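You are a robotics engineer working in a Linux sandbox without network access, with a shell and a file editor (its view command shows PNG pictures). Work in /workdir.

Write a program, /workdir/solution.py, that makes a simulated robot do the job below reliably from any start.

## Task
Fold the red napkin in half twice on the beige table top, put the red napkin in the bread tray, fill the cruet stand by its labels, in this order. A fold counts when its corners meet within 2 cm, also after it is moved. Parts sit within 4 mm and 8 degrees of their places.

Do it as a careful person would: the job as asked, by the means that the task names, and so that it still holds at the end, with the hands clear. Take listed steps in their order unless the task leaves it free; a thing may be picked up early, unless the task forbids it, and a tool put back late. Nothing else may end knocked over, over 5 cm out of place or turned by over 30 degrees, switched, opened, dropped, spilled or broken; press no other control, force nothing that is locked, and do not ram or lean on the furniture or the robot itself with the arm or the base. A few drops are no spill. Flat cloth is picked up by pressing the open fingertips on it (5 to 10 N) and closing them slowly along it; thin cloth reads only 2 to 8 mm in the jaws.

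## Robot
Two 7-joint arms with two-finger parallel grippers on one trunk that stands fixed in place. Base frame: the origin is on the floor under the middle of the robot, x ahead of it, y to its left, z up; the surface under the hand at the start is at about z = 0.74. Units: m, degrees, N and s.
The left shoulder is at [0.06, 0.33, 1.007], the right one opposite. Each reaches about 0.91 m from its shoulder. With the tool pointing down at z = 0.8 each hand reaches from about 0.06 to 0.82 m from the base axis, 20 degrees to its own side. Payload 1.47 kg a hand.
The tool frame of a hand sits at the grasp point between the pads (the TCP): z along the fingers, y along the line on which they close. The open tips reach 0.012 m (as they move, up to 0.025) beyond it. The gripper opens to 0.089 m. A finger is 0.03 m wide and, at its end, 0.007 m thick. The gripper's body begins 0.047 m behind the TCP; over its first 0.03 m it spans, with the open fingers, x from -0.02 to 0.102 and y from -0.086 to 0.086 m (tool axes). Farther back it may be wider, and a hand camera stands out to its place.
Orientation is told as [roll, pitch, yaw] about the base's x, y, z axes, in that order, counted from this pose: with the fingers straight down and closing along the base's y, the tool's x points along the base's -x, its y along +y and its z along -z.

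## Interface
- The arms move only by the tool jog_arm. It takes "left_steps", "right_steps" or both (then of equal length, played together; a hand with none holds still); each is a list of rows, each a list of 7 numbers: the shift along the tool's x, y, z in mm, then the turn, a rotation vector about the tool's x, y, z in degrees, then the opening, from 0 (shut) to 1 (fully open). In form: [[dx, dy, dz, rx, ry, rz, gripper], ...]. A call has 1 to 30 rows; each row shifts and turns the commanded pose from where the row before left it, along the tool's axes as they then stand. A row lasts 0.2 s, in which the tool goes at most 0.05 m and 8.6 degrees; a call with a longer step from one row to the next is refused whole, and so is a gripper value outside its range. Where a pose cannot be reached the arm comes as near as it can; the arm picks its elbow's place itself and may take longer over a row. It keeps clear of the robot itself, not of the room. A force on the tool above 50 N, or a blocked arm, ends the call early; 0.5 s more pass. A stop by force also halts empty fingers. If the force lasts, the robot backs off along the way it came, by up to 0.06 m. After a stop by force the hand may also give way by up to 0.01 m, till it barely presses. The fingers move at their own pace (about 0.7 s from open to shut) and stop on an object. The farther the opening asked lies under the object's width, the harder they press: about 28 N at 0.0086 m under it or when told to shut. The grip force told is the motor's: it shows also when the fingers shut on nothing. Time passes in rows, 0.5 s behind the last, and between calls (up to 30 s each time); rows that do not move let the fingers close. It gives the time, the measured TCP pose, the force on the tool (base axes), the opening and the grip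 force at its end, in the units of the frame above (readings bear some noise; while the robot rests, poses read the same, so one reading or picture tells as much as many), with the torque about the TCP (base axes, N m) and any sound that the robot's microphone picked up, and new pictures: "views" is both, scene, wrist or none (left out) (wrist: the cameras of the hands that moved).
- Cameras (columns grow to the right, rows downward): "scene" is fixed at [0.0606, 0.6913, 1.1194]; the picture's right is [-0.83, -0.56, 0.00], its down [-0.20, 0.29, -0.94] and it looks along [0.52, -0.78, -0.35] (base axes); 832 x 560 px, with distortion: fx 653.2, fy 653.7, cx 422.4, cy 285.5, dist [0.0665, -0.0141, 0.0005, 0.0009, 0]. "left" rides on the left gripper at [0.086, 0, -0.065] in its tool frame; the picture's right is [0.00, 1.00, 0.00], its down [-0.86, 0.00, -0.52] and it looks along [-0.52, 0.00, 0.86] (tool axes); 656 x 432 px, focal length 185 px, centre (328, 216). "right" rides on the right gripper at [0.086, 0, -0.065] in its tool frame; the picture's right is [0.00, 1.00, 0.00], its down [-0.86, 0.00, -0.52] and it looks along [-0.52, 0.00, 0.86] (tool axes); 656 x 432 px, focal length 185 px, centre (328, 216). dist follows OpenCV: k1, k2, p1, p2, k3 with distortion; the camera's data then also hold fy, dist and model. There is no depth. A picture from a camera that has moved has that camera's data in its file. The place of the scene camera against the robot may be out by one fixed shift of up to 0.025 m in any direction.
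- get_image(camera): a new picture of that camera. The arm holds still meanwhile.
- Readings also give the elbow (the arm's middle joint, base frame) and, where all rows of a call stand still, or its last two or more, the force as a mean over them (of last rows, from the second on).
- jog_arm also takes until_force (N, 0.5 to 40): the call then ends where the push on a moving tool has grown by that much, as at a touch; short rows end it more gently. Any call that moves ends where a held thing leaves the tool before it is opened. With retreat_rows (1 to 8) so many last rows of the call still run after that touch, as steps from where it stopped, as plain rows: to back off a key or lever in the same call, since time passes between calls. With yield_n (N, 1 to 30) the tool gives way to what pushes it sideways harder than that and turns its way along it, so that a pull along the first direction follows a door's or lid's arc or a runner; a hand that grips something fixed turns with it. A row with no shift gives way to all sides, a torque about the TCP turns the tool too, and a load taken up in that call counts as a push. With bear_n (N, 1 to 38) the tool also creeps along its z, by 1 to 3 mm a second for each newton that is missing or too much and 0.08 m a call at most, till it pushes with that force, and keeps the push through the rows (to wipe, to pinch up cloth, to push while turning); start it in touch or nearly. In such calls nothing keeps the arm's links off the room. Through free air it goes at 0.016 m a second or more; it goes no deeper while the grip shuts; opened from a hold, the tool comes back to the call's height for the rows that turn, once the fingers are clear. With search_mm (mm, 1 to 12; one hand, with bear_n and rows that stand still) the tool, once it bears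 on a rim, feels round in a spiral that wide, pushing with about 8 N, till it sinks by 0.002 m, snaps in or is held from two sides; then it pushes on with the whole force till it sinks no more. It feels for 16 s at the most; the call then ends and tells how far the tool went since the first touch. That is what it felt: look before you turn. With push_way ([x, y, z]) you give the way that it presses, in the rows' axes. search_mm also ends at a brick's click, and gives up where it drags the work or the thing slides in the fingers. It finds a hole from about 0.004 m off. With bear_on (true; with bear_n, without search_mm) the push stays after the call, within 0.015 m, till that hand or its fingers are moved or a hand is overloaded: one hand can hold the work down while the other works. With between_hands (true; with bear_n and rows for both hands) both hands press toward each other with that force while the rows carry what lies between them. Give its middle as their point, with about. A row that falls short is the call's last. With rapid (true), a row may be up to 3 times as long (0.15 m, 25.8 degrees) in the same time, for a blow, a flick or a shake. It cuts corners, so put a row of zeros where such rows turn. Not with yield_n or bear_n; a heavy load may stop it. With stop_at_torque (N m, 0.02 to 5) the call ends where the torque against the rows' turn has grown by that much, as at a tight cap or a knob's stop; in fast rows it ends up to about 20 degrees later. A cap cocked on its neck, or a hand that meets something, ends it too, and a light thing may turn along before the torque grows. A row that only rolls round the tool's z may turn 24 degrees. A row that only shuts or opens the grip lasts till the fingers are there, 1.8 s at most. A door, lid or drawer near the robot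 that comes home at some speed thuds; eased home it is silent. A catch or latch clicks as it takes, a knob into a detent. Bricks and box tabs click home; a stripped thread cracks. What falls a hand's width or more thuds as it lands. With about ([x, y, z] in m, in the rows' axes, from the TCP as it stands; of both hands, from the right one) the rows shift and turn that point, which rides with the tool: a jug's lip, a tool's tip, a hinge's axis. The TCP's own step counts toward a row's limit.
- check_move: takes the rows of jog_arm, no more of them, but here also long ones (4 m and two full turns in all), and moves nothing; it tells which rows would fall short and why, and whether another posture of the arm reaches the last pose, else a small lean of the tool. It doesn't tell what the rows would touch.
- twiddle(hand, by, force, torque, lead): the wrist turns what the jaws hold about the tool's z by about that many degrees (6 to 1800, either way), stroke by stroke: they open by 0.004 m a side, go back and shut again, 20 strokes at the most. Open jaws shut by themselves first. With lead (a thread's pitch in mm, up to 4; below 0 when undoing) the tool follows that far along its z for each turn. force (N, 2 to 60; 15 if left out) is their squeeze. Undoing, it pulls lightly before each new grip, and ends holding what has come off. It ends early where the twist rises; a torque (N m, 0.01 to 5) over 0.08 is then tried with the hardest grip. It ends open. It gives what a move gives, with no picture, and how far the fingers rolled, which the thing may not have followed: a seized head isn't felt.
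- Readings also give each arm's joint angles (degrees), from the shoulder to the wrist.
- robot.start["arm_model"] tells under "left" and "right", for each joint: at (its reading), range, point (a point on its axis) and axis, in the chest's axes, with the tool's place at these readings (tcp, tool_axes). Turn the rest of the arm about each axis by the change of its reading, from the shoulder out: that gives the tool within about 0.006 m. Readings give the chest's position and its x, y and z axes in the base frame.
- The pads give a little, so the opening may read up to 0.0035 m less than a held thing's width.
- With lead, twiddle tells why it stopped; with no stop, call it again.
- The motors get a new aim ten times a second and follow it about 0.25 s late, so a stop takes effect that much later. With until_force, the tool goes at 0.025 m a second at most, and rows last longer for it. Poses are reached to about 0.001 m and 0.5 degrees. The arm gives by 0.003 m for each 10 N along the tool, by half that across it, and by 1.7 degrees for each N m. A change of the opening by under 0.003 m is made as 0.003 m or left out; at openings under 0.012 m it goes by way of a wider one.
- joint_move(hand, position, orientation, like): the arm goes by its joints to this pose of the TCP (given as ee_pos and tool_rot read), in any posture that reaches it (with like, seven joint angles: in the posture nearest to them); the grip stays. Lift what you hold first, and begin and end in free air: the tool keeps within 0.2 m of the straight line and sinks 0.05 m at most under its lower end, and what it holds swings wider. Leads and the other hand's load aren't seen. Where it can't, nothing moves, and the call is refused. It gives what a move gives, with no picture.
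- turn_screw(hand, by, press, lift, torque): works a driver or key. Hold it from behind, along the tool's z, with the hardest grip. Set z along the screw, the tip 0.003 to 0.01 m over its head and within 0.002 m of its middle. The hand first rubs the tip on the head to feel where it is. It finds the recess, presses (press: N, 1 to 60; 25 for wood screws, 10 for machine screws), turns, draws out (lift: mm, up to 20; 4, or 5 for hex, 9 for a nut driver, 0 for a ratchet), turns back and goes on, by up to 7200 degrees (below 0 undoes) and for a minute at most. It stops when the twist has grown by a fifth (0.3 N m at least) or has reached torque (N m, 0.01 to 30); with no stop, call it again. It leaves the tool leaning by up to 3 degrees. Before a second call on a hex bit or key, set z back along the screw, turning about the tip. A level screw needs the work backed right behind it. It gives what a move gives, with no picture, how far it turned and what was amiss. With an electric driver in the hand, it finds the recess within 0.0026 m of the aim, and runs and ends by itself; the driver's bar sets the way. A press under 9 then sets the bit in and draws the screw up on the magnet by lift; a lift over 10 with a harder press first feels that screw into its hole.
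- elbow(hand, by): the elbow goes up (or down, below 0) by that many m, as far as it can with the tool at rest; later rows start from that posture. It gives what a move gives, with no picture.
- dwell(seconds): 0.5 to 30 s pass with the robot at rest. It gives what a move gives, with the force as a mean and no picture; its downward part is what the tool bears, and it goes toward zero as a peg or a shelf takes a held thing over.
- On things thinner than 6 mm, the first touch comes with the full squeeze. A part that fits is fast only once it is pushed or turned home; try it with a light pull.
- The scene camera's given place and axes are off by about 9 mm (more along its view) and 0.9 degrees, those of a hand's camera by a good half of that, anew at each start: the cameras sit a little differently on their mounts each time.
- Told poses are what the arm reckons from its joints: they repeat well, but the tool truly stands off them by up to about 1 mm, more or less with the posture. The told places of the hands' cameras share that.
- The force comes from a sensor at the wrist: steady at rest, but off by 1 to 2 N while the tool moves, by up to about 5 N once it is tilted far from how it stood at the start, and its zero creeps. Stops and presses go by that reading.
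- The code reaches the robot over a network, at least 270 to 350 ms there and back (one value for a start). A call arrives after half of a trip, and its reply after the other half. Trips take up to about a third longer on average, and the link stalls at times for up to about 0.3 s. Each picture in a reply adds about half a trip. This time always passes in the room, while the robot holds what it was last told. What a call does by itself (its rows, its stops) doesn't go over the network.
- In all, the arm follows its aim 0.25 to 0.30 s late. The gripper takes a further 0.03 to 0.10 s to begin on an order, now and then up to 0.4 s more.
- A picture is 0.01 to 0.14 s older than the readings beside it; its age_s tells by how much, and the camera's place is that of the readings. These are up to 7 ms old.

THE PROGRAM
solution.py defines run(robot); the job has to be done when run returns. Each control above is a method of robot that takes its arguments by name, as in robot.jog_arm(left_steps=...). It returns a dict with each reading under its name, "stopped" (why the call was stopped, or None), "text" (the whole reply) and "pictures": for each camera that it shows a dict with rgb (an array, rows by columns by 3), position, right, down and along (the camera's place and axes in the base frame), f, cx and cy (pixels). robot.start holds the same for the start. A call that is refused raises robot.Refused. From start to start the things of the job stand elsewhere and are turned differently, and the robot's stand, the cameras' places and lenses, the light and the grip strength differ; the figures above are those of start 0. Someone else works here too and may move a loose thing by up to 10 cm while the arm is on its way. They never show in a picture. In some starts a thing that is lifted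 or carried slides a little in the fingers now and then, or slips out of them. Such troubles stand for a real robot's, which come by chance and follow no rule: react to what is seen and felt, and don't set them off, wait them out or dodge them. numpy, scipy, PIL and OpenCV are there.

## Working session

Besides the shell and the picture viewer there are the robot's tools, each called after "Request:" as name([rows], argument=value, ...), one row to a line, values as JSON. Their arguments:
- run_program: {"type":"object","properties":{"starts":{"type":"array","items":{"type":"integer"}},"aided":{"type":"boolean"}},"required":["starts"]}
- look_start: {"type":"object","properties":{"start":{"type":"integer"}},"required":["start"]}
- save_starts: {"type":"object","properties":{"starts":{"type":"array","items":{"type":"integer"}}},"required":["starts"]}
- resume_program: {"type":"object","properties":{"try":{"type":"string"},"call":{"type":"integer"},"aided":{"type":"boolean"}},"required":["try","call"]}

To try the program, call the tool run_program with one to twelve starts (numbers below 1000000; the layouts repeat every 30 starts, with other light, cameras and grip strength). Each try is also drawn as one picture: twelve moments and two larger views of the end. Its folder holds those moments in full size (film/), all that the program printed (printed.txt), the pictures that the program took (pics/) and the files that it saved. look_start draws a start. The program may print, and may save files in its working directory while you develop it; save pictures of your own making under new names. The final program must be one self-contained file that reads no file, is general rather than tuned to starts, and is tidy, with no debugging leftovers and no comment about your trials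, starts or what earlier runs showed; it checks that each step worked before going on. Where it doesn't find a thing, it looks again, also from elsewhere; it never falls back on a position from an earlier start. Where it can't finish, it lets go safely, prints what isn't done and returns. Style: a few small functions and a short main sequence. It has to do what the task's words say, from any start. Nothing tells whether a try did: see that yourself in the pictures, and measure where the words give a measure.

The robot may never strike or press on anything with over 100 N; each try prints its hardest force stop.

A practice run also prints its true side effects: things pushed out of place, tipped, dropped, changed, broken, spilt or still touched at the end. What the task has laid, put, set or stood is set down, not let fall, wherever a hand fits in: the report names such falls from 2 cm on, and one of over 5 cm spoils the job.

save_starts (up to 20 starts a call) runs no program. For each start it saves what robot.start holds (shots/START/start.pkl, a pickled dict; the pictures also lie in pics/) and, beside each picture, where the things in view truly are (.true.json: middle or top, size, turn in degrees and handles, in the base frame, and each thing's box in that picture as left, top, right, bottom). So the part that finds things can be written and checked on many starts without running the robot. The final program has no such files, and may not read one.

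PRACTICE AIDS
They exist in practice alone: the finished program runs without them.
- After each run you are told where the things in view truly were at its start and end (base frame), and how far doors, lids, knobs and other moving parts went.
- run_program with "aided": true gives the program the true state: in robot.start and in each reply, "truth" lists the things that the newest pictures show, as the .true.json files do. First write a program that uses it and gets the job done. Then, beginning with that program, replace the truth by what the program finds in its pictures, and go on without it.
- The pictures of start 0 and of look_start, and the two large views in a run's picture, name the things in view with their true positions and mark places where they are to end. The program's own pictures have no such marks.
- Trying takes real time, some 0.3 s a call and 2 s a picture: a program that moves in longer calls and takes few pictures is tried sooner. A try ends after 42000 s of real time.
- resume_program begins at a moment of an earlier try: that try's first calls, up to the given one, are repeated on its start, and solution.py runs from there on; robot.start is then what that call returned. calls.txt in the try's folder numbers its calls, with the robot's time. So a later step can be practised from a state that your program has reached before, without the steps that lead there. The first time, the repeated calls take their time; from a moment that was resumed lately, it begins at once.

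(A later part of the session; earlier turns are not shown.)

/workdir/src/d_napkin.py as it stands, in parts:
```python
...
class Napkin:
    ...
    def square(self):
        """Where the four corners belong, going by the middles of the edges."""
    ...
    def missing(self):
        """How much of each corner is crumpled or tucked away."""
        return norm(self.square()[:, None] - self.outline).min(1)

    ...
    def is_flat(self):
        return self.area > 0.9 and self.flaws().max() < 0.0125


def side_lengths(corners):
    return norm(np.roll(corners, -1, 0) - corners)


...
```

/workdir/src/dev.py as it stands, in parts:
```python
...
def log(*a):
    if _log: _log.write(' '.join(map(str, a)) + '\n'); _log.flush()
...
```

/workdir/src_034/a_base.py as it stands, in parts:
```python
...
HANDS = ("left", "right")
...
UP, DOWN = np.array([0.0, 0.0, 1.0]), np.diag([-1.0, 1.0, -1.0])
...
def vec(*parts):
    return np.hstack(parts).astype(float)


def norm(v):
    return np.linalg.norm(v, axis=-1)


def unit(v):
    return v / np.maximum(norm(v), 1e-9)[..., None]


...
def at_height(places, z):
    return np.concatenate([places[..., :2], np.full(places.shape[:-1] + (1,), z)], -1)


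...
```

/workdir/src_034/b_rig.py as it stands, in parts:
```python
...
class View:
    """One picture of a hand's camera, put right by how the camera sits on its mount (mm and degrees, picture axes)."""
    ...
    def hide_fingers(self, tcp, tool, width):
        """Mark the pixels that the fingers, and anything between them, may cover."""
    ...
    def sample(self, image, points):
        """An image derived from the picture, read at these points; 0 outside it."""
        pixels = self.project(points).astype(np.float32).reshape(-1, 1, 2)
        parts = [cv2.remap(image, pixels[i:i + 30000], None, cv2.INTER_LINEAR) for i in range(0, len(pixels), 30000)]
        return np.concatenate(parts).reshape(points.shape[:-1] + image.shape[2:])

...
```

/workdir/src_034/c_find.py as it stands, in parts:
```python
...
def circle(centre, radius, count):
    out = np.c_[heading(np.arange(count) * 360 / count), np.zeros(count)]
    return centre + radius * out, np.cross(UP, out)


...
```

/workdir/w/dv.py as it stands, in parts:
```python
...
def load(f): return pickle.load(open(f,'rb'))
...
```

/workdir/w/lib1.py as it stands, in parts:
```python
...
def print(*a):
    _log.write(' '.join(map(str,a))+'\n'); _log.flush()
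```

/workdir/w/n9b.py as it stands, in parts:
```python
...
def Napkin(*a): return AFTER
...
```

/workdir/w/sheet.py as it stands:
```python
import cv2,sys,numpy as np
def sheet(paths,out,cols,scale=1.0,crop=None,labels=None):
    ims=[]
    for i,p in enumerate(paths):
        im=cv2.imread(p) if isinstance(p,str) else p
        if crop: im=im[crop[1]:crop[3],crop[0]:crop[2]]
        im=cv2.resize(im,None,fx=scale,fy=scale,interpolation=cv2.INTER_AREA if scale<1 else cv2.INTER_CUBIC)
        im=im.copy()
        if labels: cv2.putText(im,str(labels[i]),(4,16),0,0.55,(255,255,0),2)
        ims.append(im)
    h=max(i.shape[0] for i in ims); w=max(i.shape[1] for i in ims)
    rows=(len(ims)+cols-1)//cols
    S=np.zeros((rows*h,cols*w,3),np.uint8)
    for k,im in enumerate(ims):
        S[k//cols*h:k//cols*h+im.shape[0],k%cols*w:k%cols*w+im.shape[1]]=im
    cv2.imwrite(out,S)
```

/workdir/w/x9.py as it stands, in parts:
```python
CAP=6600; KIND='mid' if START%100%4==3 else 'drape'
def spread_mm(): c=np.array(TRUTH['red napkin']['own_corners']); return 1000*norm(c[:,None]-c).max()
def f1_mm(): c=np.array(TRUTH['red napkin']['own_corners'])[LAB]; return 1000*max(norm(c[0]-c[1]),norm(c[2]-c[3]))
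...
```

View /workdir/w/a.jpg

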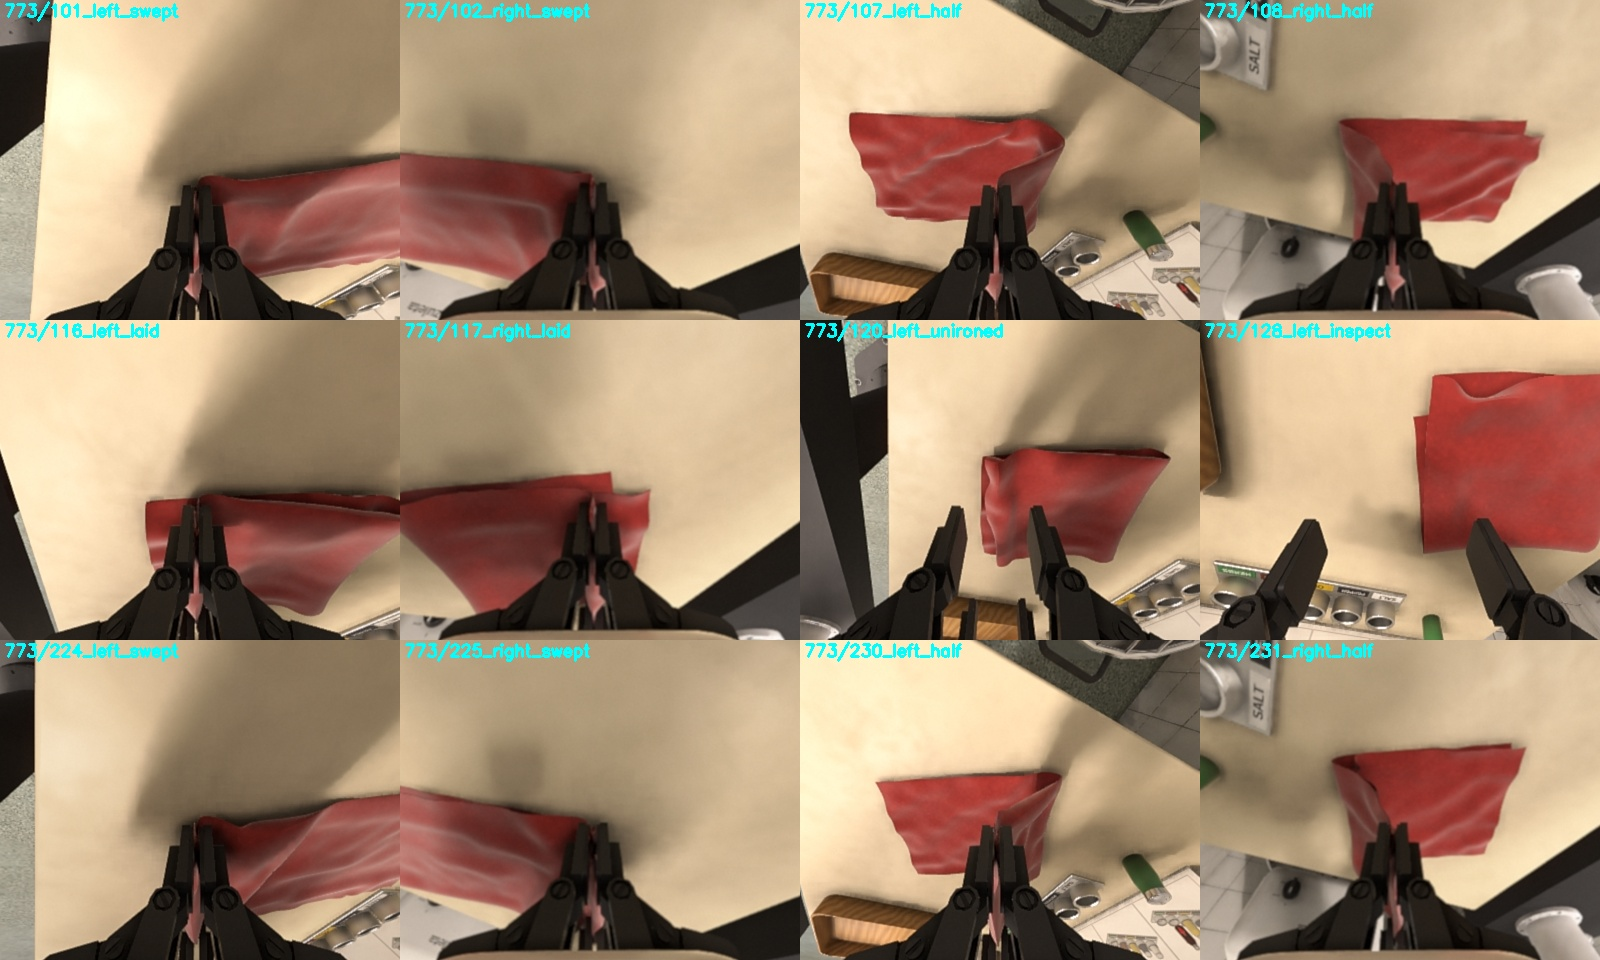

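```bash
cd /workdir; cat > w/j3.py <<'E'
import sys,glob,re,numpy as np
def cs(l): return np.array(eval(l[l.index('[['):l.index(']]')+2]))*1000
run=sys.argv[1]; u=np.array([np.cos(np.radians(25)),np.sin(np.radians(25)),0]); R=[]
for d in sorted(glob.glob(f'runs/{run}_*')):
    L=open(d+'/log.txt').read().split('\n'); st={}; hg=[]
    for l in L:
        if l.startswith('LAB'): lab=eval(l[4:]); hg=[]; oh=[]
        if l.startswith('  overhang'): oh.append(l.split()[1:3])
        if l.startswith('#'): call=l.split()[0]
        if l.startswith('  NAP'): st[l.split()[1]]=cs(l)
        if l.startswith('HEMGAP '): hg.append(l.split()[2])
        if l.startswith('ST hem'): hem=cs(l)/1000
        if l.startswith('F1'):
            c=st['half'][lab]; v=np.array([-u[1],u[0],0]); v*=np.sign((c[1]+c[2]-c[0]-c[3])@v)
            f=lambda t,i,j,s:'%4d,%3d'%((st[t][lab[i]]-st[t][lab[j]])@u*s,(st[t][lab[i]]-st[t][lab[j]])@v)
            a,b=hem[0]-hem[1],hem[3]-hem[2]; R.append([-a[0],a[1],b[0],b[1],l.split()[1]=='mid'])
            print(d[-3:],call,l.split()[1][0],'LR'[int(v[1]<0)],'far: laid',f('laid',0,1,1),'rel',f('unironed',0,1,1),'end %4d,%3d,%2d'%(-a[0],a[1],a[2]),'seen',hg[0].rjust(2),'| near laid',f('laid',3,2,-1),'rel',f('unironed',3,2,-1),'end %4d,%3d,%2d'%(b[0],b[1],b[2]),'seen',hg[1].rjust(2),'BB %d TT %d'%(np.linalg.norm(hem[1]-hem[2]),np.linalg.norm(hem[0]-hem[3])))
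R=np.array(R)
for k in (0,1): print(np.median(R[R[:,4]==k],0),R[R[:,4]==k].std(0).round(1))
E
python3 w/j3.py 035
```

```text
750 #287 d L far: laid    3,-23 rel    1,  2 end   -2, 12, 1 seen  6 | near laid   -6,-43 rel   -4,-33 end   -4,-26, 6 seen 14 BB 328 TT 322
750 #473 d L far: laid  -10,-28 rel   -7,-13 end   -3, -7, 7 seen  3 | near laid    1,-23 rel   -2,  3 end   -5, 13, 1 seen 16 BB 327 TT 319
750 #726 d L far: laid    6,-26 rel    5, -9 end    5, -7, 2 seen 11 | near laid  -11,-40 rel  -10,-15 end  -14, -6,13 seen  7 BB 335 TT 326
751 #125 m L far: laid    2,-26 rel   -1, -5 end   -1, -3, 1 seen  3 | near laid   -3,-54 rel    0,-42 end    2,-35, 2 seen 22 BB 334 TT 333
751 #224 m L far: laid   -1,-27 rel   -4, -6 end   -6, -4, 8 seen  6 | near laid    5,-37 rel    3,-21 end    3,-18, 3 seen 10 BB 332 TT 329
751 #345 m R far: laid   -2,-30 rel   -1, -7 end   -2, -5, 1 seen  3 | near laid    3,-39 rel    0,-14 end   -1,-14,-6 seen  3 BB 335 TT 332
751 #493 m L far: laid    1,-28 rel   -1, -7 end   -1, -6, 5 seen  4 | near laid    7,-35 rel    8,-20 end    3,-10, 0 seen 27 BB 326 TT 327
751 #602 m L far: laid   -5,-30 rel   -7,-21 end   -8, -8, 7 seen 12 | near laid    8,-46 rel    2,-30 end    9,-16, 3 seen 21 BB 328 TT 329
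751 #683 m L far: laid   -4,-34 rel   -9,-20 end   -6,-14,-5 seen  8 | near laid   14,-37 rel   11,-16 end    8,-16, 1 seen 22 BB 325 TT 327
752 #117 d L far: laid    0,-40 rel    1,-17 end    0, -5, 0 seen 21 | near laid    1,-17 rel    0, -1 end    0,  1, 1 seen  5 BB 330 TT 330
752 #373 d R far: laid  -19,-45 rel  -16,-24 end   -7,-16,-14 seen 27 | near laid    1,-28 rel    1, -5 end    3, -4, 1 seen 10 BB 322 TT 318
752 #517 d R far: laid   13,-13 rel   16,  5 end   15,  9, 5 seen  7 | near laid    1,-32 rel   -2, -6 end   -2, -5,-1 seen  5 BB 318 TT 331
752 #680 d R far: laid    0,-23 rel    0,  1 end    1,  7, 0 seen  2 | near laid    3,-23 rel   -3,-10 end  -12, -9, 3 seen 21 BB 327 TT 316
752 #747 d L far: laid   -2,-26 rel   -2, -2 end    0, -3, 5 seen  4 | near laid    3,-39 rel    1, -3 end    0,  1, 1 seen  3 BB 326 TT 326
754 #79 d L far: laid   -3,-29 rel   -6,-11 end   -3,  5,10 seen 11 | near laid   -5,-31 rel   -5, -7 end   -4, -7, 0 seen  8 BB 335 TT 327
754 #368 d L far: laid  -30,-43 rel  -28,-17 end  -13, -2,14 seen  8 | near laid   -5,-24 rel   -4, -5 end   -6, -2,10 seen  5 BB 337 TT 318
754 #591 d R far: laid  -14,-38 rel  -14,-22 end  -15,-19, 0 seen  9 | near laid    2,-24 rel    1, -6 end    1, -3, 4 seen  6 BB 328 TT 314
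754 #806 d R far: laid  -25,-32 rel  -26,-12 end  -22, -6, 2 seen  8 | near laid   22, -9 rel    4, -4 end    5, -4, 1 seen  8 BB 326 TT 309
759 #255 m L far: laid    1,-21 rel    0, -7 end   -4, -1, 7 seen  4 | near laid    3,-36 rel    3,-18 end    3,-15, 1 seen  7 BB 330 TT 329
759 #529 m R far: laid  -13,-29 rel  -17,-10 end  -19, -4,-1 seen 13 | near laid    4,-28 rel    2, -7 end    5, -3, 0 seen 10 BB 335 TT 321
759 #689 m L far: laid   -8,-27 rel   -9, -4 end  -19,  3, 5 seen 24 | near laid   17,-23 rel   23,-33 end   22,-27,-11 seen 54 BB 316 TT 319
759 #776 m L far: laid    4,-24 rel    1, -6 end   -1, -2, 1 seen 49 | near laid   16,-18 rel   19, -5 end   22,  1, 4 seen 21 BB 312 TT 333
759 #863 m L far: laid  -17,-41 rel  -21,-18 end  -23,-13, 1 seen 14 | near laid   13,-35 rel   11,-20 end    9, -7, 2 seen 15 BB 327 TT 313
761 #78 d R far: laid   -4,-25 rel   -4, -6 end   -5, -4, 2 seen  3 | near laid   24,-27 rel   22, -7 end   21, -5, 0 seen  9 BB 315 TT 331
761 #169 d L far: laid    7,-23 rel    5, -4 end    4, -2, 1 seen  6 | near laid    1,-30 rel   -1, -7 end   -2, -6,-1 seen 10 BB 332 TT 334
761 #285 d R far: laid    4,-13 rel    2, -3 end    2, -1, 5 seen  3 | near laid    8,-24 rel    6, -8 end    5, -6, 1 seen  2 BB 326 TT 333
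761 #414 d R far: laid   -4,-37 rel   -4,-27 end   -5,-21, 2 seen 10 | near laid    6,-16 rel    4, -3 end    4, -1, 0 seen  5 BB 334 TT 333
761 #570 d R far: laid   -2,-24 rel   -1, -7 end   -3, -5, 1 seen  4 | near laid   18,-17 rel    7, -4 end    6, -4,-2 seen 10 BB 327 TT 330
761 #861 d R far: laid    6,-27 rel    5, -6 end    3, -3, 4 seen  6 | near laid    2,-23 rel    1, -1 end    1, -1, 4 seen  4 BB 332 TT 336
762 #132 d L far: laid    4,-21 rel    3,  0 end    2,  2, 1 seen  7 | near laid    2,-25 rel    0, -6 end    1, -6, 6 seen 10 BB 329 TT 332
762 #220 d L far: laid    6,-23 rel    5, -3 end    5, -3, 4 seen  8 | near laid  -19,-36 rel  -19,-15 end  -18,-13, 7 seen  2 BB 331 TT 318
763 #99 m R far: laid    0,-34 rel    0,-14 end    2,-13, 2 seen  4 | near laid   10,-32 rel    8,-11 end    7,-10, 0 seen 13 BB 324 TT 333
763 #405 m R far: laid   -2,-30 rel   -3, -8 end   -3, -7, 4 seen  6 | near laid   14,-16 rel   14, -4 end   16,  0,-4 seen 10 BB 321 TT 334
763 #546 m R far: laid   -6,-40 rel   -4, -9 end   -7, -2,-1 seen  4 | near laid    9,-52 rel    9,-31 end    6,-32, 0 seen  5 BB 317 TT 316
763 #628 m R far: laid    0,-31 rel    1, -7 end   -1,  9, 1 seen  3 | near laid   14,-38 rel   11,-19 end   10,-21, 0 seen 26 BB 324 TT 334
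763 #812 m R far: laid    0,-29 rel   -1, -8 end   -2, -6, 5 seen  2 | near laid    8,-28 rel    6, -8 end    7, -7,-2 seen 15 BB 330 TT 335
764 #102 d R far: laid    4,-27 rel    1, -9 end    2, -8, 0 seen  6 | near laid    9,-28 rel    4, -2 end    3,  2, 1 seen  3 BB 329 TT 334
764 #259 d R far: laid   -1,-25 rel    0, -5 end   -1, -5, 1 seen  2 | near laid   21,-28 rel    8,-17 end    8,-22,-10 seen 14 BB 325 TT 332
764 #576 d R far: laid    7,-23 rel    6, -7 end    5, -6,-3 seen 10 | near laid    0,-26 rel    3,-16 end    3,-13, 5 seen  6 BB 327 TT 335
764 #825 d R far: laid  -13,-40 rel  -14,-24 end  -19,-17, 6 seen  7 | near laid    8,-26 rel    8, -8 end    6, -5, 3 seen 10 BB 331 TT 318
765 #100 d L far: laid   11,-35 rel    5,-30 end    4,-39, 1 seen 13 | near laid   -1,-22 rel   -4, -1 end   -2,  0, 3 seen  7 BB 330 TT 334
765 #303 d R far: laid  -10,-38 rel  -14,-21 end    5,  6, 9 seen 14 | near laid    9,-18 rel    8, -6 end    3,  5, 5 seen  5 BB 322 TT 330
765 #469 d L far: laid   -1,-36 rel   -1,-25 end   -6,-21, 5 seen  9 | near laid    9,-17 rel   10,  0 end   10,  6, 8 seen 18 BB 315 TT 319
765 #647 d R far: laid   11,-22 rel    6, -6 end    4, -5, 0 seen 13 | near laid  -10,-40 rel  -12,-22 end  -14,-21,-3 seen  4 BB 329 TT 319
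772 #128 d L far: laid   15,-29 rel   14,-12 end   14, -9,-2 seen 20 | near laid   10, -7 rel    8, 16 end   10, 19, 2 seen  5 BB 313 TT 336
772 #206 d R far: laid    6,-27 rel    3, -5 end    3, -3, 3 seen  8 | near laid   -2,-21 rel   -2, -7 end   -3, -3, 7 seen  6 BB 330 TT 330
773 #88 d R far: laid    2,-29 rel    1,-10 end    1, -8, 1 seen  6 | near laid   10,-20 rel    7,  0 end    4,  6, 1 seen  5 BB 327 TT 332
773 #211 d R far: laid    2,-29 rel    0,-11 end    1, -8, 0 seen  3 | near laid    9,-19 rel    3,  1 end   -3, 12, 1 seen 10 BB 327 TT 325
773 #419 d L far: laid  -14,-23 rel  -19,  5 end  -16, 13, 0 seen 21 | near laid   15,-25 rel    7, -3 end    4,  4, 2 seen  7 BB 333 TT 321
773 #610 d L far: laid    3,-24 rel    4, -6 end    3, -3, 6 seen  4 | near laid    2,-19 rel   -1, -5 end   -1, -2, 1 seen  3 BB 328 TT 330
773 #796 d R far: laid   14,-20 rel   13, -3 end   11, -4, 4 seen 19 | near laid   -1,-25 rel   -4, -4 end   -6, -1, 1 seen  4 BB 324 TT 329
[ 1. -5.  1. -3.  0.] [8.2 9.9 7.4 9.  0. ]
[ -3.5  -4.5   7.  -14.5   1. ] [ 7.2  5.7  6.5 10.2  0. ]
```

```bash
cd /workdir; cat > w/j4.py <<'E'
exec(open('w/dv.py').read())
import sys
cases=[(750,287,1),(751,125,1),(754,368,0),(754,591,0),(761,414,0),(762,220,1),(764,825,0),(765,100,0),(765,647,1),(763,546,1),(761,861,0),(773,610,1)]
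ims=[];lab=[]
def patch(f,c,half=.06,z=.743):
    d=pickle.load(open(f,'rb')); v=View(d['pic'],d['shift']); g=np.linspace(half,-half,240)
    P=np.stack(np.meshgrid(g,g,indexing='ij'),-1)+c[:2]
    return np.clip(v.sample(v.rgb,at_height(P,z))[...,::-1]*1.15,0,255).astype(np.uint8),d
for s,call,near in cases:
    fs=sorted(glob.glob(f'runs/035_start{s}/shot_*')); n=lambda f:int(f.split('shot_')[1][:3]); h=HANDS[near]
    pick=lambda tag,lim:[f for f in fs if tag in f and h in f and n(f)<=lim][-1]
    fl=pick('_look',call); fh=pick('_half',call); fa=pick('_laid.',call); fe=pick('_hems',call+8)
    D=lambda f:pickle.load(open(f,'rb'))
    ch=np.array(D(fh)['truth']['red napkin']['own_corners']); tcp=vec(D(fh)['last'][h+'_ee_pos']); i=norm(ch-tcp).argmin()
    ims.append(patch(fl,np.array(D(fl)['truth']['red napkin']['own_corners'])[i])[0]); lab.append(f'{s}#{call}')
    ims.append(cv2.resize(D(fa)['pic']['rgb'][140:280,258:398,::-1],(240,240),interpolation=cv2.INTER_CUBIC)); lab.append('')
    c=np.array(D(fe)['truth']['red napkin']['own_corners']); im,_=patch(fe,c[i])
    for p in c: cv2.circle(im,tuple(((c[i]-p)[1::-1]*2000+120).astype(int)),2,(255,255,0),-1)
    ims.append(im); lab.append('')
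sheet(ims,'w/a.jpg',6,1,labels=lab)
E
python3 w/j4.py
```

```text
(no output)
```

View /workdir/w/a.jpg

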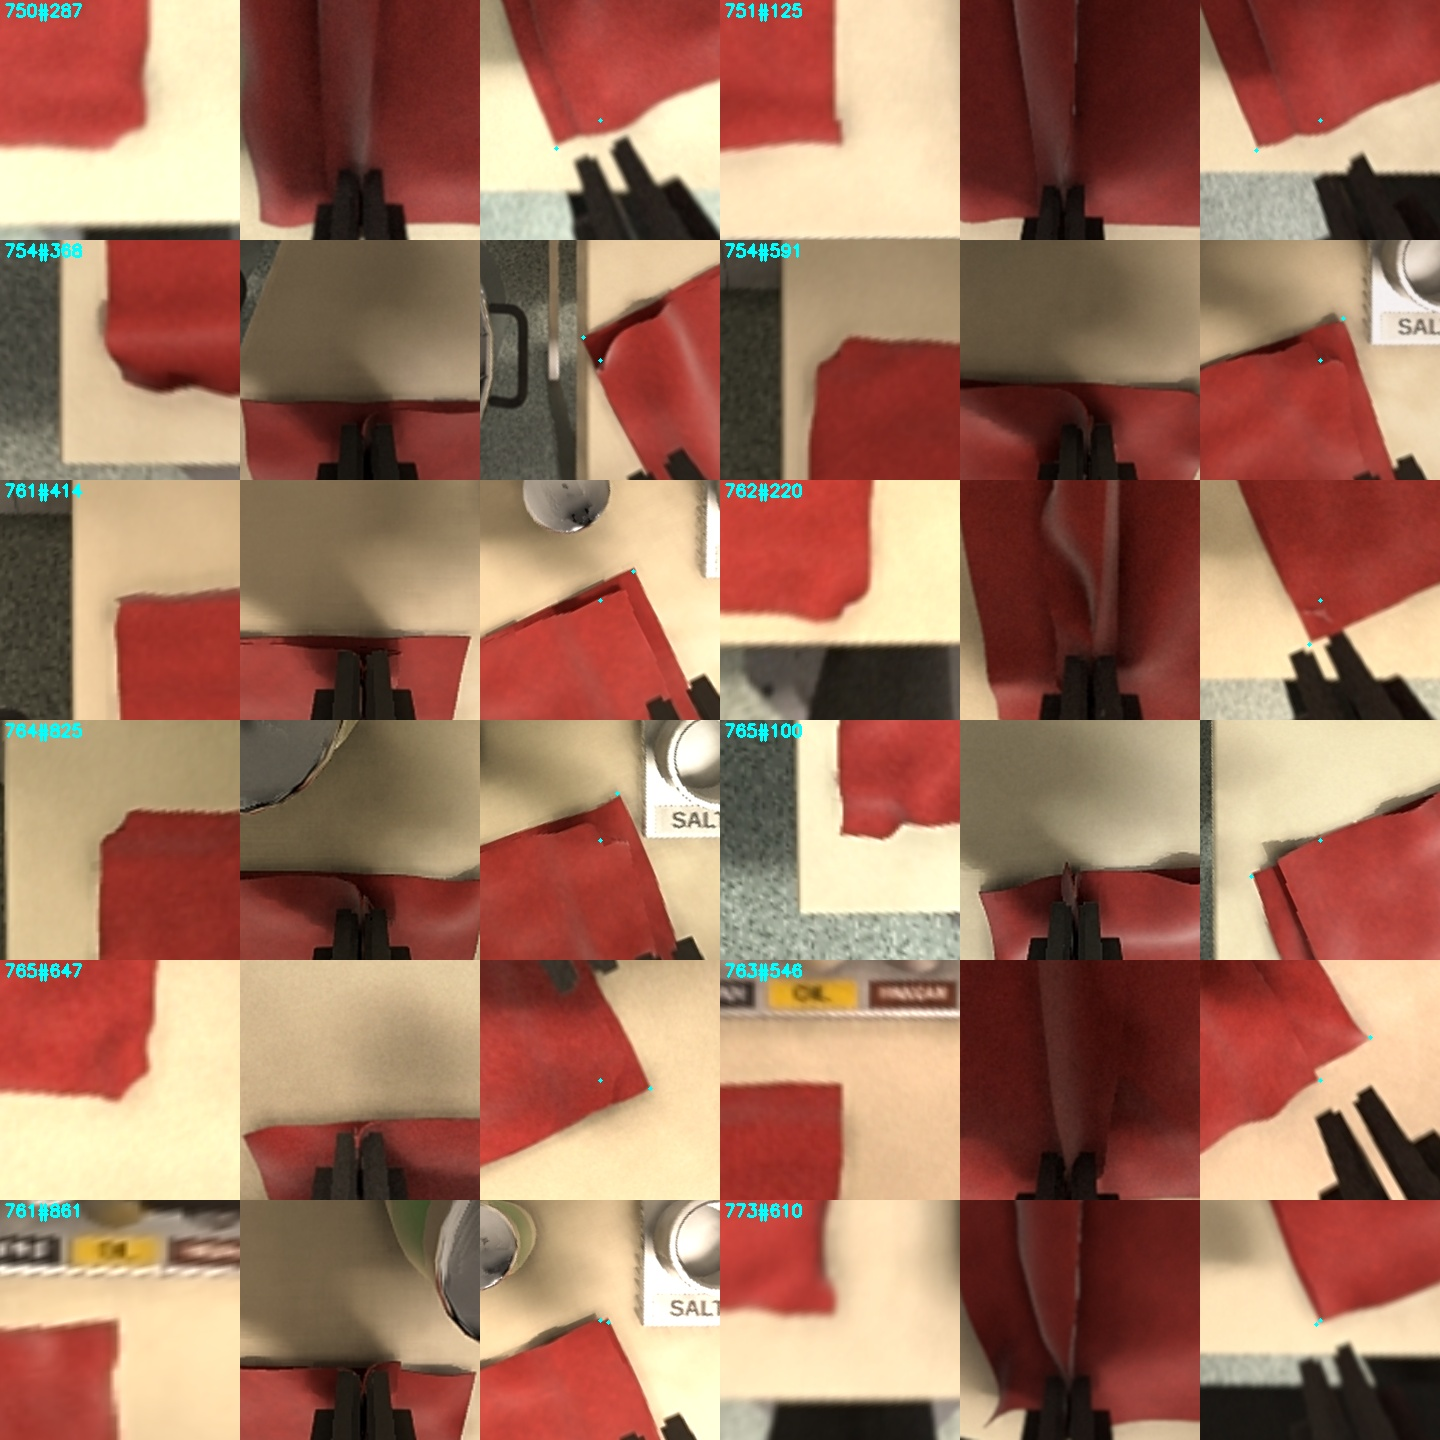

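```bash
cd /workdir; cat > w/j5.py <<'E'
exec(open('w/dv.py').read())
import sys
from multiprocessing import Pool
def one(d):
    out=[]
    fs=sorted(glob.glob(d+'/shot_*look*')); tags=sorted({int(f.split('look')[1][:-4]) for f in fs})
    for t in tags:
        D=[pickle.load(open(f,'rb')) for f in fs if f.endswith(f'look{t}.pkl')][:2]
        if len(D)<2 or 'red napkin' not in D[-1]['truth']: continue
        c=np.array(D[-1]['truth']['red napkin']['own_corners'])
        if side_lengths(c[:,:2]).min()<.27: out.append((t,None)); continue
        V=[]
        for x,h in zip(D,HANDS):
            o=x['last']; tool=Rotation.from_euler('xyz',o[h+'_tool_rot'],degrees=True).as_matrix()@DOWN
            V.append(View(x['pic'],x['shift']).hide_fingers(vec(o[h+'_ee_pos']),tool,o[h+'_grip_width']))
        n=Napkin(V,c.mean(0)[:2]); sq=n.square(); k=norm(c[:,None,:2]-sq).argmin(1)
        inn=((sq[k]-c[:,:2])*unit(sq[k]-sq.mean(0))).sum(1)
        out.append((t,dict(inn=inn,miss=n.missing()[k],k=k,flat=n.is_flat(),area=n.area,outline=n.outline,c=c,sq=sq)))
    return d,out
R=dict(Pool(2).map(one,sorted(glob.glob(f'runs/{sys.argv[1]}_*'))))
pickle.dump(R,open(f'w/flat{sys.argv[1]}.pkl','wb'))
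for d,out in R.items():
    print(d[-3:],' '.join('.' if r is None else '['+' '.join('%d/%d'%(1000*a,1000*b)+'rfln'[k].upper()*0+str(k).translate(str.maketrans('0123','abcd')) if a>.009 or b>.007 else '-' for a,b,k in zip(r['inn'],r['miss'],r['k']))+']'+'*'*int(r['flat']) for t,r in out))
E
time python3 w/j5.py 035
```

```text
750 . . . . . . . [-1/7b 13/13c - 19/8a] [- - - 36/22a] [-1/8b 10/6c - 29/18a] [- 12/7c - 37/20a] [- - - 32/21a] [- 3/7c - 36/17a] . . [- - - 13/7b] . . [- 18/1d - 11/9b] [- 17/0d - -] . . [- - - 22/1a] [- - - 13/10a]* . . . . . . . . . . . [- 1/16c -18/8d -1/8b] . . [- - - -]* . . . . . . . [4/17b 37/26c - -] [- - - -]* [-1/11b - - -] [- - - -] [- - - 2/8a] [- - - -]* .
751 . . . [- 25/13d - -] [- 26/9d - -] [15/9a - - -] [- - 0/7c -]* . [- - 0/8c -] [- - - -] [- 18/0d - -] . . . [- - - -]* . . . . [- - - 20/23d] [2/7a - -24/9c -] [- - - -] [-2/7a - - -] [15/6a 11/1d - -] [- - - -]* . . . . . [-1/8a - 12/17c -] [- - - -]* . . . [- - - -] [6/15a 19/0d -3/7c 19/11b] [-2/8a 21/7d - 23/13b] . [- - - 16/1d] [- - -2/7c -]* . . . . . [4/7d - - -3/7a]* . . . . . . . . . . [- 33/19b - 5/10d] [- 29/14b - 0/8d] [- 29/15b - 19/13d] [- 30/16b - -] [- 31/21b - -] [- 30/15b - -] [- 11/2d 9/4a -] [-2/8c 26/15d 1/10a -5/7b] [- 10/7d - -]*
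752 . . . . . . [- - - -]* . . . . . . . . . [- 36/25c - 15/1a] [10/7b 20/17c - 3/7a] [10/3d 17/18c - 19/1a] [11/4d 13/9c - 18/0a] [- 11/9c - 8/15a] [- 13/11c - -]* . . . . [- 9/11b - 9/8d]* . . . . [- - - 18/12a] [- - - -]* . . [- - - -]* .
754 . . [- - - -]* . . . . . . [6/9b - - 14/11a] . [- - 9/5d 4/8a]* . . . . . . . . . . [- - - 10/7d]* . . . . . . . [1/8d - 2/7b 12/10c] [- - - 8/7c] . [- - 12/14d -] [- - 11/14d 9/7c] [- - - 9/7c]* . . . . . . . . [- 22/13c - 19/8a] [- 22/16c - 23/12a] [- 10/9c 8/8d 20/12a] [- - - 16/8a]* .
759 . . . [- 54/35c - -] [- 36/21c - -] [6/8a 44/25d - -] . . . . . . . [- 11/8d - 38/36b] [- 24/8c - -] . [- - - 0/13a] [- - - -]* . . . [11/9b - - 43/30c] [- - - 40/24c] . [- - - 30/4d] . . . . [- -9/9d - 25/23b] [- - - 16/17b] [- 12/8d - 19/18b] [- - - 18/17b] [- - -2/7b 0/8c] . . [- 11/0a - -]* . . . . . . . . . [7/8c 7/14b 0/7a -6/7d] [- - - -] [- 12/2b - -]* . . . . [- - 2/7c -] [- 10/5b - -]* . . . . . [- 12/6d - 5/8b]* . . .
761 . . [- - 0/11b -]* . . . [2/7d - 32/7b -] [- 9/6c 21/13b -] [- - - -]* . . . . . [- 12/8d - -3/7b]* . . . . . [9/0a 1/8b - 18/0d] [- - - 18/1d] [- - - 16/1d] [0/7a -3/7b - -]* . . . . . [5/7d 17/6a - -] [- 10/7a - -]* . . . . . . . . . . . . [- 5/11b - 30/26d] [- - - 28/31d] [- - 0/8a 12/17d] [- - - 13/19d] [- - - 1/12d] . . [12/1c - - -5/8b] [12/0c - - 0/13b] . [10/12d - - -] . [9/5c - - -]* .
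762 . . . . [- - - -] [-1/7d - 2/8b -]* . . . . [- - 0/10b 8/7a]* . .
763 . . . [- - 0/7b -]* . . . . [- 20/0b - -] [13/1c - - -] [- - - -] . . . . . . . . . . [- 10/11d - 0/9b] [- 11/12d - -] [- 10/12a - -] [- 6/14a - -] [- 4/11a - -]* . . . . . . [- 20/25b 0/14c -] [- - 0/9c -]* [- 0/7b - -]* . [- - - -]* [- 1/8b - -] [- - - -] [- - - -]* . . . . . . . . . . . . [- 6/17b - 5/10d] [- - - 3/8d]* .
764 . . . [6/7c - - -]* . . . . . [- 21/19d - -] [- 18/11a - -2/7c] [- 13/9a - -4/7c]* . . . . . . . . [9/5b -1/7c - -] [12/7c - - -] . [22/14c 7/11b 2/7a -] [21/12c - 2/7a -]* [12/7c - - -] [- - 15/18b -] [3/7d - - -] [- - - 5/7b] . . [13/11a - - -3/7d] [- - - -]* . . . . . . . . [- 9/8c - -] [1/7d 13/12c - -] [- 9/4c - -] [-2/10b 11/11c - 6/10a] [- 9/9c - -]* .
765 . . . . [- - 0/8b -]* . . . . . . . . . . . [- 45/24c - 51/24c] . . [-4/9d 29/15c 18/17b -] [- - - -]* . . . . . [0/12a - 12/10c 23/13b] [- - 10/11c -]* . . . . . . . [- 16/12c - 10/5a] [- 16/8c - 11/7a]* .
772 . . . . . [- - - -]* . . [- 14/9b -1/9a 0/7d] [- - - -]* . . .
773 . . . [0/7d - - -]* . . . [1/9d - - -]* . . . . . . . . . [- -1/7d - 15/12b] [- 0/9d - 12/8b] [- 0/8d - 15/11b]* . . . . . . . . . [4/12b - 16/12b -] . [42/21a 0/14d 8/21a 36/41b] . [- - - -]* . . . . . . . [-2/8b 11/7c - -] [- 8/7c - -]* .
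real	0m35.308s
user	1m4.818s
sys	0m3.477s
```

```bash
cd /workdir; sed -n '232,262p;482,504p' runs/035_start761/log.txt | cut -c1-175 | grep -v 'NAP'; echo; grep -B12 -A3 'TRAY drape 320' runs/035_start764/log.txt | cut -c1-170; echo; grep -A4 'F2 start' runs/035_start772/log.txt | cut -c1-170; grep -c SHORT runs/035_*/log.txt | tr '\n' ' '
```

```text
HEMGAP left 3 [[-0.0, -3.0], [-1.0, -1.0], [0.0, 0.0]]
ST hem 333 [[593.0, 204.0, 746.0], [591.0, 205.0, 741.0], [265.0, 213.0, 744.0], [260.0, 207.0, 745.0]]
HEMGAP right 2 [[0.0, -1.0], [-1.0, 1.0], [0.0, 0.0]]
ST hem 333 [[-593.0, 204.0, 746.0], [-591.0, 205.0, 741.0], [-265.0, 213.0, 744.0], [-260.0, 207.0, 745.0]]
F1 drape 3 8
F2 start {'shift': 0, 'fold': 2, 'rise': 0.0003}
ROUND 15 call 294 area 0.535 [0.331 0.165 0.339 0.163] [0.003 0.002 0.003 0.004] t 624.6 wall 1631
  #296 t636.8 STOP stopped in row 21 (left hand): the force on the tool passed its limit at 66 N (the reading
  ASTRIDE ('left', np.float64(0.5), [2.1, 1.0, 2.2], 0.0027) ('right', np.float64(1.1), [1.1, 1.2, 0.9], 0.0111)
#299 t638.0 wall1672 swept left [  0.295   0.117   0.767 -55.632   3.881  -2.314] q [ 55.  -4. -14. 164.  -7.  16.  -8.] F [1.4, -0.1, 3.2] w 0.0027
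#299 t638.0 wall1672 swept right [  0.353  -0.01    0.767 -53.94    0.872   5.587] q [ 26.  14.  20. 141.  -4.  22. 102.] F [0.3, 0.1, 1.1] w 0.0111
#301 t642.9 wall1691 hang left [  0.305   0.158   1.086 -61.122  -0.214  -5.602] q [ 55. -39. -16. 131.  -6.  84. -19.] F [13.6, 13.3, -2.0] w 0.0027
#301 t642.9 wall1691 hang right [  0.353   0.028   1.089 -63.118  -0.039   5.812] q [ 24.  -7.  23. 105.   7.  77. 109.] F [-11.9, -13.6, 2.2] w 0.0111
  taut 0.1294 0.1388 0.1393
SHORT [('left', array([  0.46 ,   0.225,   0.858, -63.598,   0.979,  -1.747]), array([  0.449,   0.223,   0.853, -65.   ,   1.69 ,  -3.625,   0.   ])), ('right', array([  0.5 
targets [[0.305, 0.209], [0.403, 0.055]] span 0.182 [-0.004 -0.027]
  #306 t652.5 STOP stopped in row 5 (right hand): the force on the tool passed its limit at 54 N (the reading
#307 t652.5 wall1728 hang left [  0.445   0.224   0.995 -59.415   1.182  -8.251] q [ 53. -21. -38. 130.  -6.  63. -40.] F [0.2, 0.5, 1.8] w 0.0027
#307 t652.5 wall1728 hang right [  0.496   0.095   1.004 -62.209   1.953   4.65 ] q [ 28.  24.  20.  81.  -7.  71. 110.] F [-0.1, -0.3, 5.9] w 0.0111
  taut 0.1358 0.1394 0.1393
targets [[0.317, 0.23], [0.413, 0.073]] span 0.184 [-0.023 -0.044]
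  #312 t662.3 STOP stopped in row 5 (right hand): the force on the tool passed its limit at 51 N (the reading
#313 t662.3 wall1765 hang left [  0.484   0.228   1.001 -63.299   1.876  -9.246] q [ 54. -14. -42. 124.  -1.  63. -50.] F [2.0, -1.0, -0.4] w 0.0027
#313 t662.3 wall1765 hang right [  0.531   0.091   1.007 -66.424   2.616   4.745] q [ 28.  29.  18.  74.  -7.  73. 112.] F [1.6, -0.6, 2.1] w 0.0111
HEMGAP right 10 [[-1.0, -8.0], [-7.0, -1.0], [0.0, 0.0]]
ST hem 333 [[-610.0, 169.0, 746.0], [-613.0, 174.0, 745.0], [-286.0, 168.0, 745.0], [-280.0, 164.0, 743.0]]
F1 drape 10 7
F2 start {'shift': 0, 'fold': 2, 'rise': 0.002}
  ELBOW right [  7.   9.  39.  98.  -6.  75. 138.]
ROUND 31 call 580 area 0.533 [0.33  0.161 0.338 0.161] [0.006 0.001 0.005 0.002] t 1275.5 wall 3647
  #582 t1286.2 STOP stopped in row 13 (left hand): the held thing left the tool; the commanded pose is now the
  ASTRIDE ('left', np.float64(-0.4), [-0.3, -0.4, 1.9], 0.024) ('right', np.float64(1.0), [1.6, 0.5, 0.6], 0.0237)
#585 t1288.3 wall3687 swept left [  0.29    0.14    0.767 -61.201   4.363  -2.966] q [ 49.  -7. -10. 168.  -7.  14. -16.] F [0.0, -0.9, 0.1] w 0.0021
#585 t1288.3 wall3687 swept right [  0.335   0.008   0.768 -59.562   1.52    5.885] q [ 44.  13.   6. 141.   3.  20. 106.] F [1.0, -0.4, 3.4] w 0.0021
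ROUND 32 call 590 area 0.517 [0.326 0.159 0.331 0.152] [0.01  0.001 0.003 0.002] t 1299.5 wall 3719
  #592 t1308.8 STOP stopped in row 10 (right hand): the force on the tool passed its limit at 56 N (the readin
  ASTRIDE ('left', np.float64(-1.3), [0.6, -0.2, 3.1], 0.0351) ('right', np.float64(0.2), [2.6, -0.2, 4.1], 0.036)
#595 t1314.8 wall3767 swept left [  0.282   0.131   0.766 -60.719   4.05   -3.348] q [ 48.  -7.  -6. 168.  -4.  14. -16.] F [1.7, -0.6, 4.9] w 0.0021
#595 t1314.8 wall3767 swept right [  0.323   0.01    0.767 -58.973   1.304   6.157] q [ 42.  12.  10. 142.   2.  20. 108.] F [0.6, -0.6, 5.8] w 0.0027
ROUND 33 call 600 area 0.509 [0.326 0.158 0.325 0.148] [0.013 0.003 0.004 0.002] t 1325.9 wall 3795
  #602 t1335.4 STOP stopped in row 10 (right hand): the force on the tool passed its limit at 52 N (the readin
  ASTRIDE ('left', np.float64(-1.0), [-0.1, -0.4, 3.5], 0.0345) ('right', np.float64(0.2), [1.9, -0.7, 5.6], 0.0399)

#881 t2144.7 wall6193 over left [ 0.389 -0.121  0.841 -5.501 -0.151  0.517] q [175. -75. -90.  99. -75.  88.  89.] F [-1.4, -0.6, -0.2] w 0.0099
#881 t2144.7 wall6193 over right [  0.141  -0.283   1.302 -59.8    -0.137   0.036] q [ 31. -45.  -0.  90.  -0. 135.  90.] F [0.5, 0.3, -0.1] w 0.0516
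  NAP over [[0.478, -0.02, 0.741], [0.467, -0.026, 0.753], [0.474, -0.011, 0.745], [0.473, -0.013, 0.744]] top 0.845 mm [ 2  9 11 17 17 18]
ST over 18 [[22.0, 467.0, 753.0], [37.0, 473.0, 745.0], [35.0, 472.0, 744.0], [29.0, 478.0, 741.0]]
SHORT [('left', array([ 0.39 , -0.12 ,  0.84 , -5.101, -0.046,  0.607]), array([ 0.375, -0.251,  0.777, -5.7  ,  0.   , -0.   ,  0.   ]))]
#883 t2146.4 wall6198 laid left [ 0.39  -0.12   0.84  -5.101 -0.046  0.607] q [176. -76. -89.  99. -76.  89.  89.] F [-1.4, 0.0, 0.3] w 0.0099
#883 t2146.4 wall6198 laid right [  0.141  -0.283   1.302 -59.8    -0.137   0.036] q [ 31. -45.  -0.  90.  -0. 135.  90.] F [0.5, 0.2, -0.1] w 0.0516
  NAP laid [[0.478, -0.02, 0.741], [0.467, -0.026, 0.753], [0.474, -0.012, 0.745], [0.473, -0.013, 0.744]] top 0.845 mm [ 2  9 10 17 17 18]
ST laid 18 [[22.0, 467.0, 753.0], [36.0, 473.0, 745.0], [35.0, 472.0, 744.0], [29.0, 478.0, 741.0]]
SHORT [('left', array([ 0.395, -0.122,  0.883, -1.2  , -0.106, -0.298]), array([ 0.48 , -0.207,  0.82 , 84.15 ,  0.   ,  0.   ,  0.089]))]
GAP 320 [[3.0, -1.0], [-7.0, 4.0], [0.0, 0.0]] 0.196 0.004
ST seen 14 [[27.0, 469.0, 752.0], [38.0, 473.0, 745.0], [36.0, 472.0, 744.0], [30.0, 477.0, 741.0]]
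TRAY drape 320 14 t 2154.5
Traceback (most recent call last):
  File "solution.py", line 1787, in run
    for j in range(9): facing=cycle(rig,sc,facing)

F2 start {'shift': 0, 'fold': 2, 'rise': 0.0003}
ROUND 6 call 137 area 0.52 [0.336 0.151 0.326 0.154] [0.005 0.005 0.013 0.003] t 315.4 wall 698
  NAP  [[0.661, 0.429, 0.743], [0.382, 0.285, 0.741], [0.366, 0.298, 0.743], [0.677, 0.426, 0.741]] top 0.755 mm [ 16  21 314 323 327 336]
  ASTRIDE ('left', np.float64(0.7), [-0.5, -0.3, 9.0], 0.0104) ('right', np.float64(0.2), [-1.1, 0.4, 9.2], 0.003)
#142 t325.0 wall734 swept left [  0.422   0.298   0.767 111.502   4.217  -2.532] q [  7.   3.  -2. 155.   8.  18. 109.] F [-0.4, -0.3, 9.1] w 0.0104
--
F2 start {'shift': 0, 'fold': 2, 'rise': 0.001}
ROUND 10 call 215 area 0.516 [0.33  0.162 0.339 0.154] [0.005 0.004 0.003 0.006] t 489.9 wall 1193
  NAP  [[0.718, 0.212, 0.744], [0.416, 0.077, 0.749], [0.415, 0.073, 0.742], [0.716, 0.208, 0.741]] top 0.755 mm [  5   8 327 330 331 333]
  #217 t498.6 STOP stopped in row 21 (right hand): the held thing left the tool; the commanded pose is now th
  ASTRIDE ('left', np.float64(-0.6), [0.9, -0.8, 1.1], 0.0033) ('right', np.float64(2.3), [-0.2, -0.7, 2.2], 0.0)
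runs/035_start750/log.txt:1 runs/035_start751/log.txt:0 runs/035_start752/log.txt:2 runs/035_start754/log.txt:2 runs/035_start759/log.txt:1 runs/035_start761/log.txt:2 runs/035_start762/log.txt:3 runs/035_start763/log.txt:1 runs/035_start764/log.txt:4 runs/035_start765/log.txt:0 runs/035_start772/log.txt:0 runs/035_start773/log.txt:0 
```

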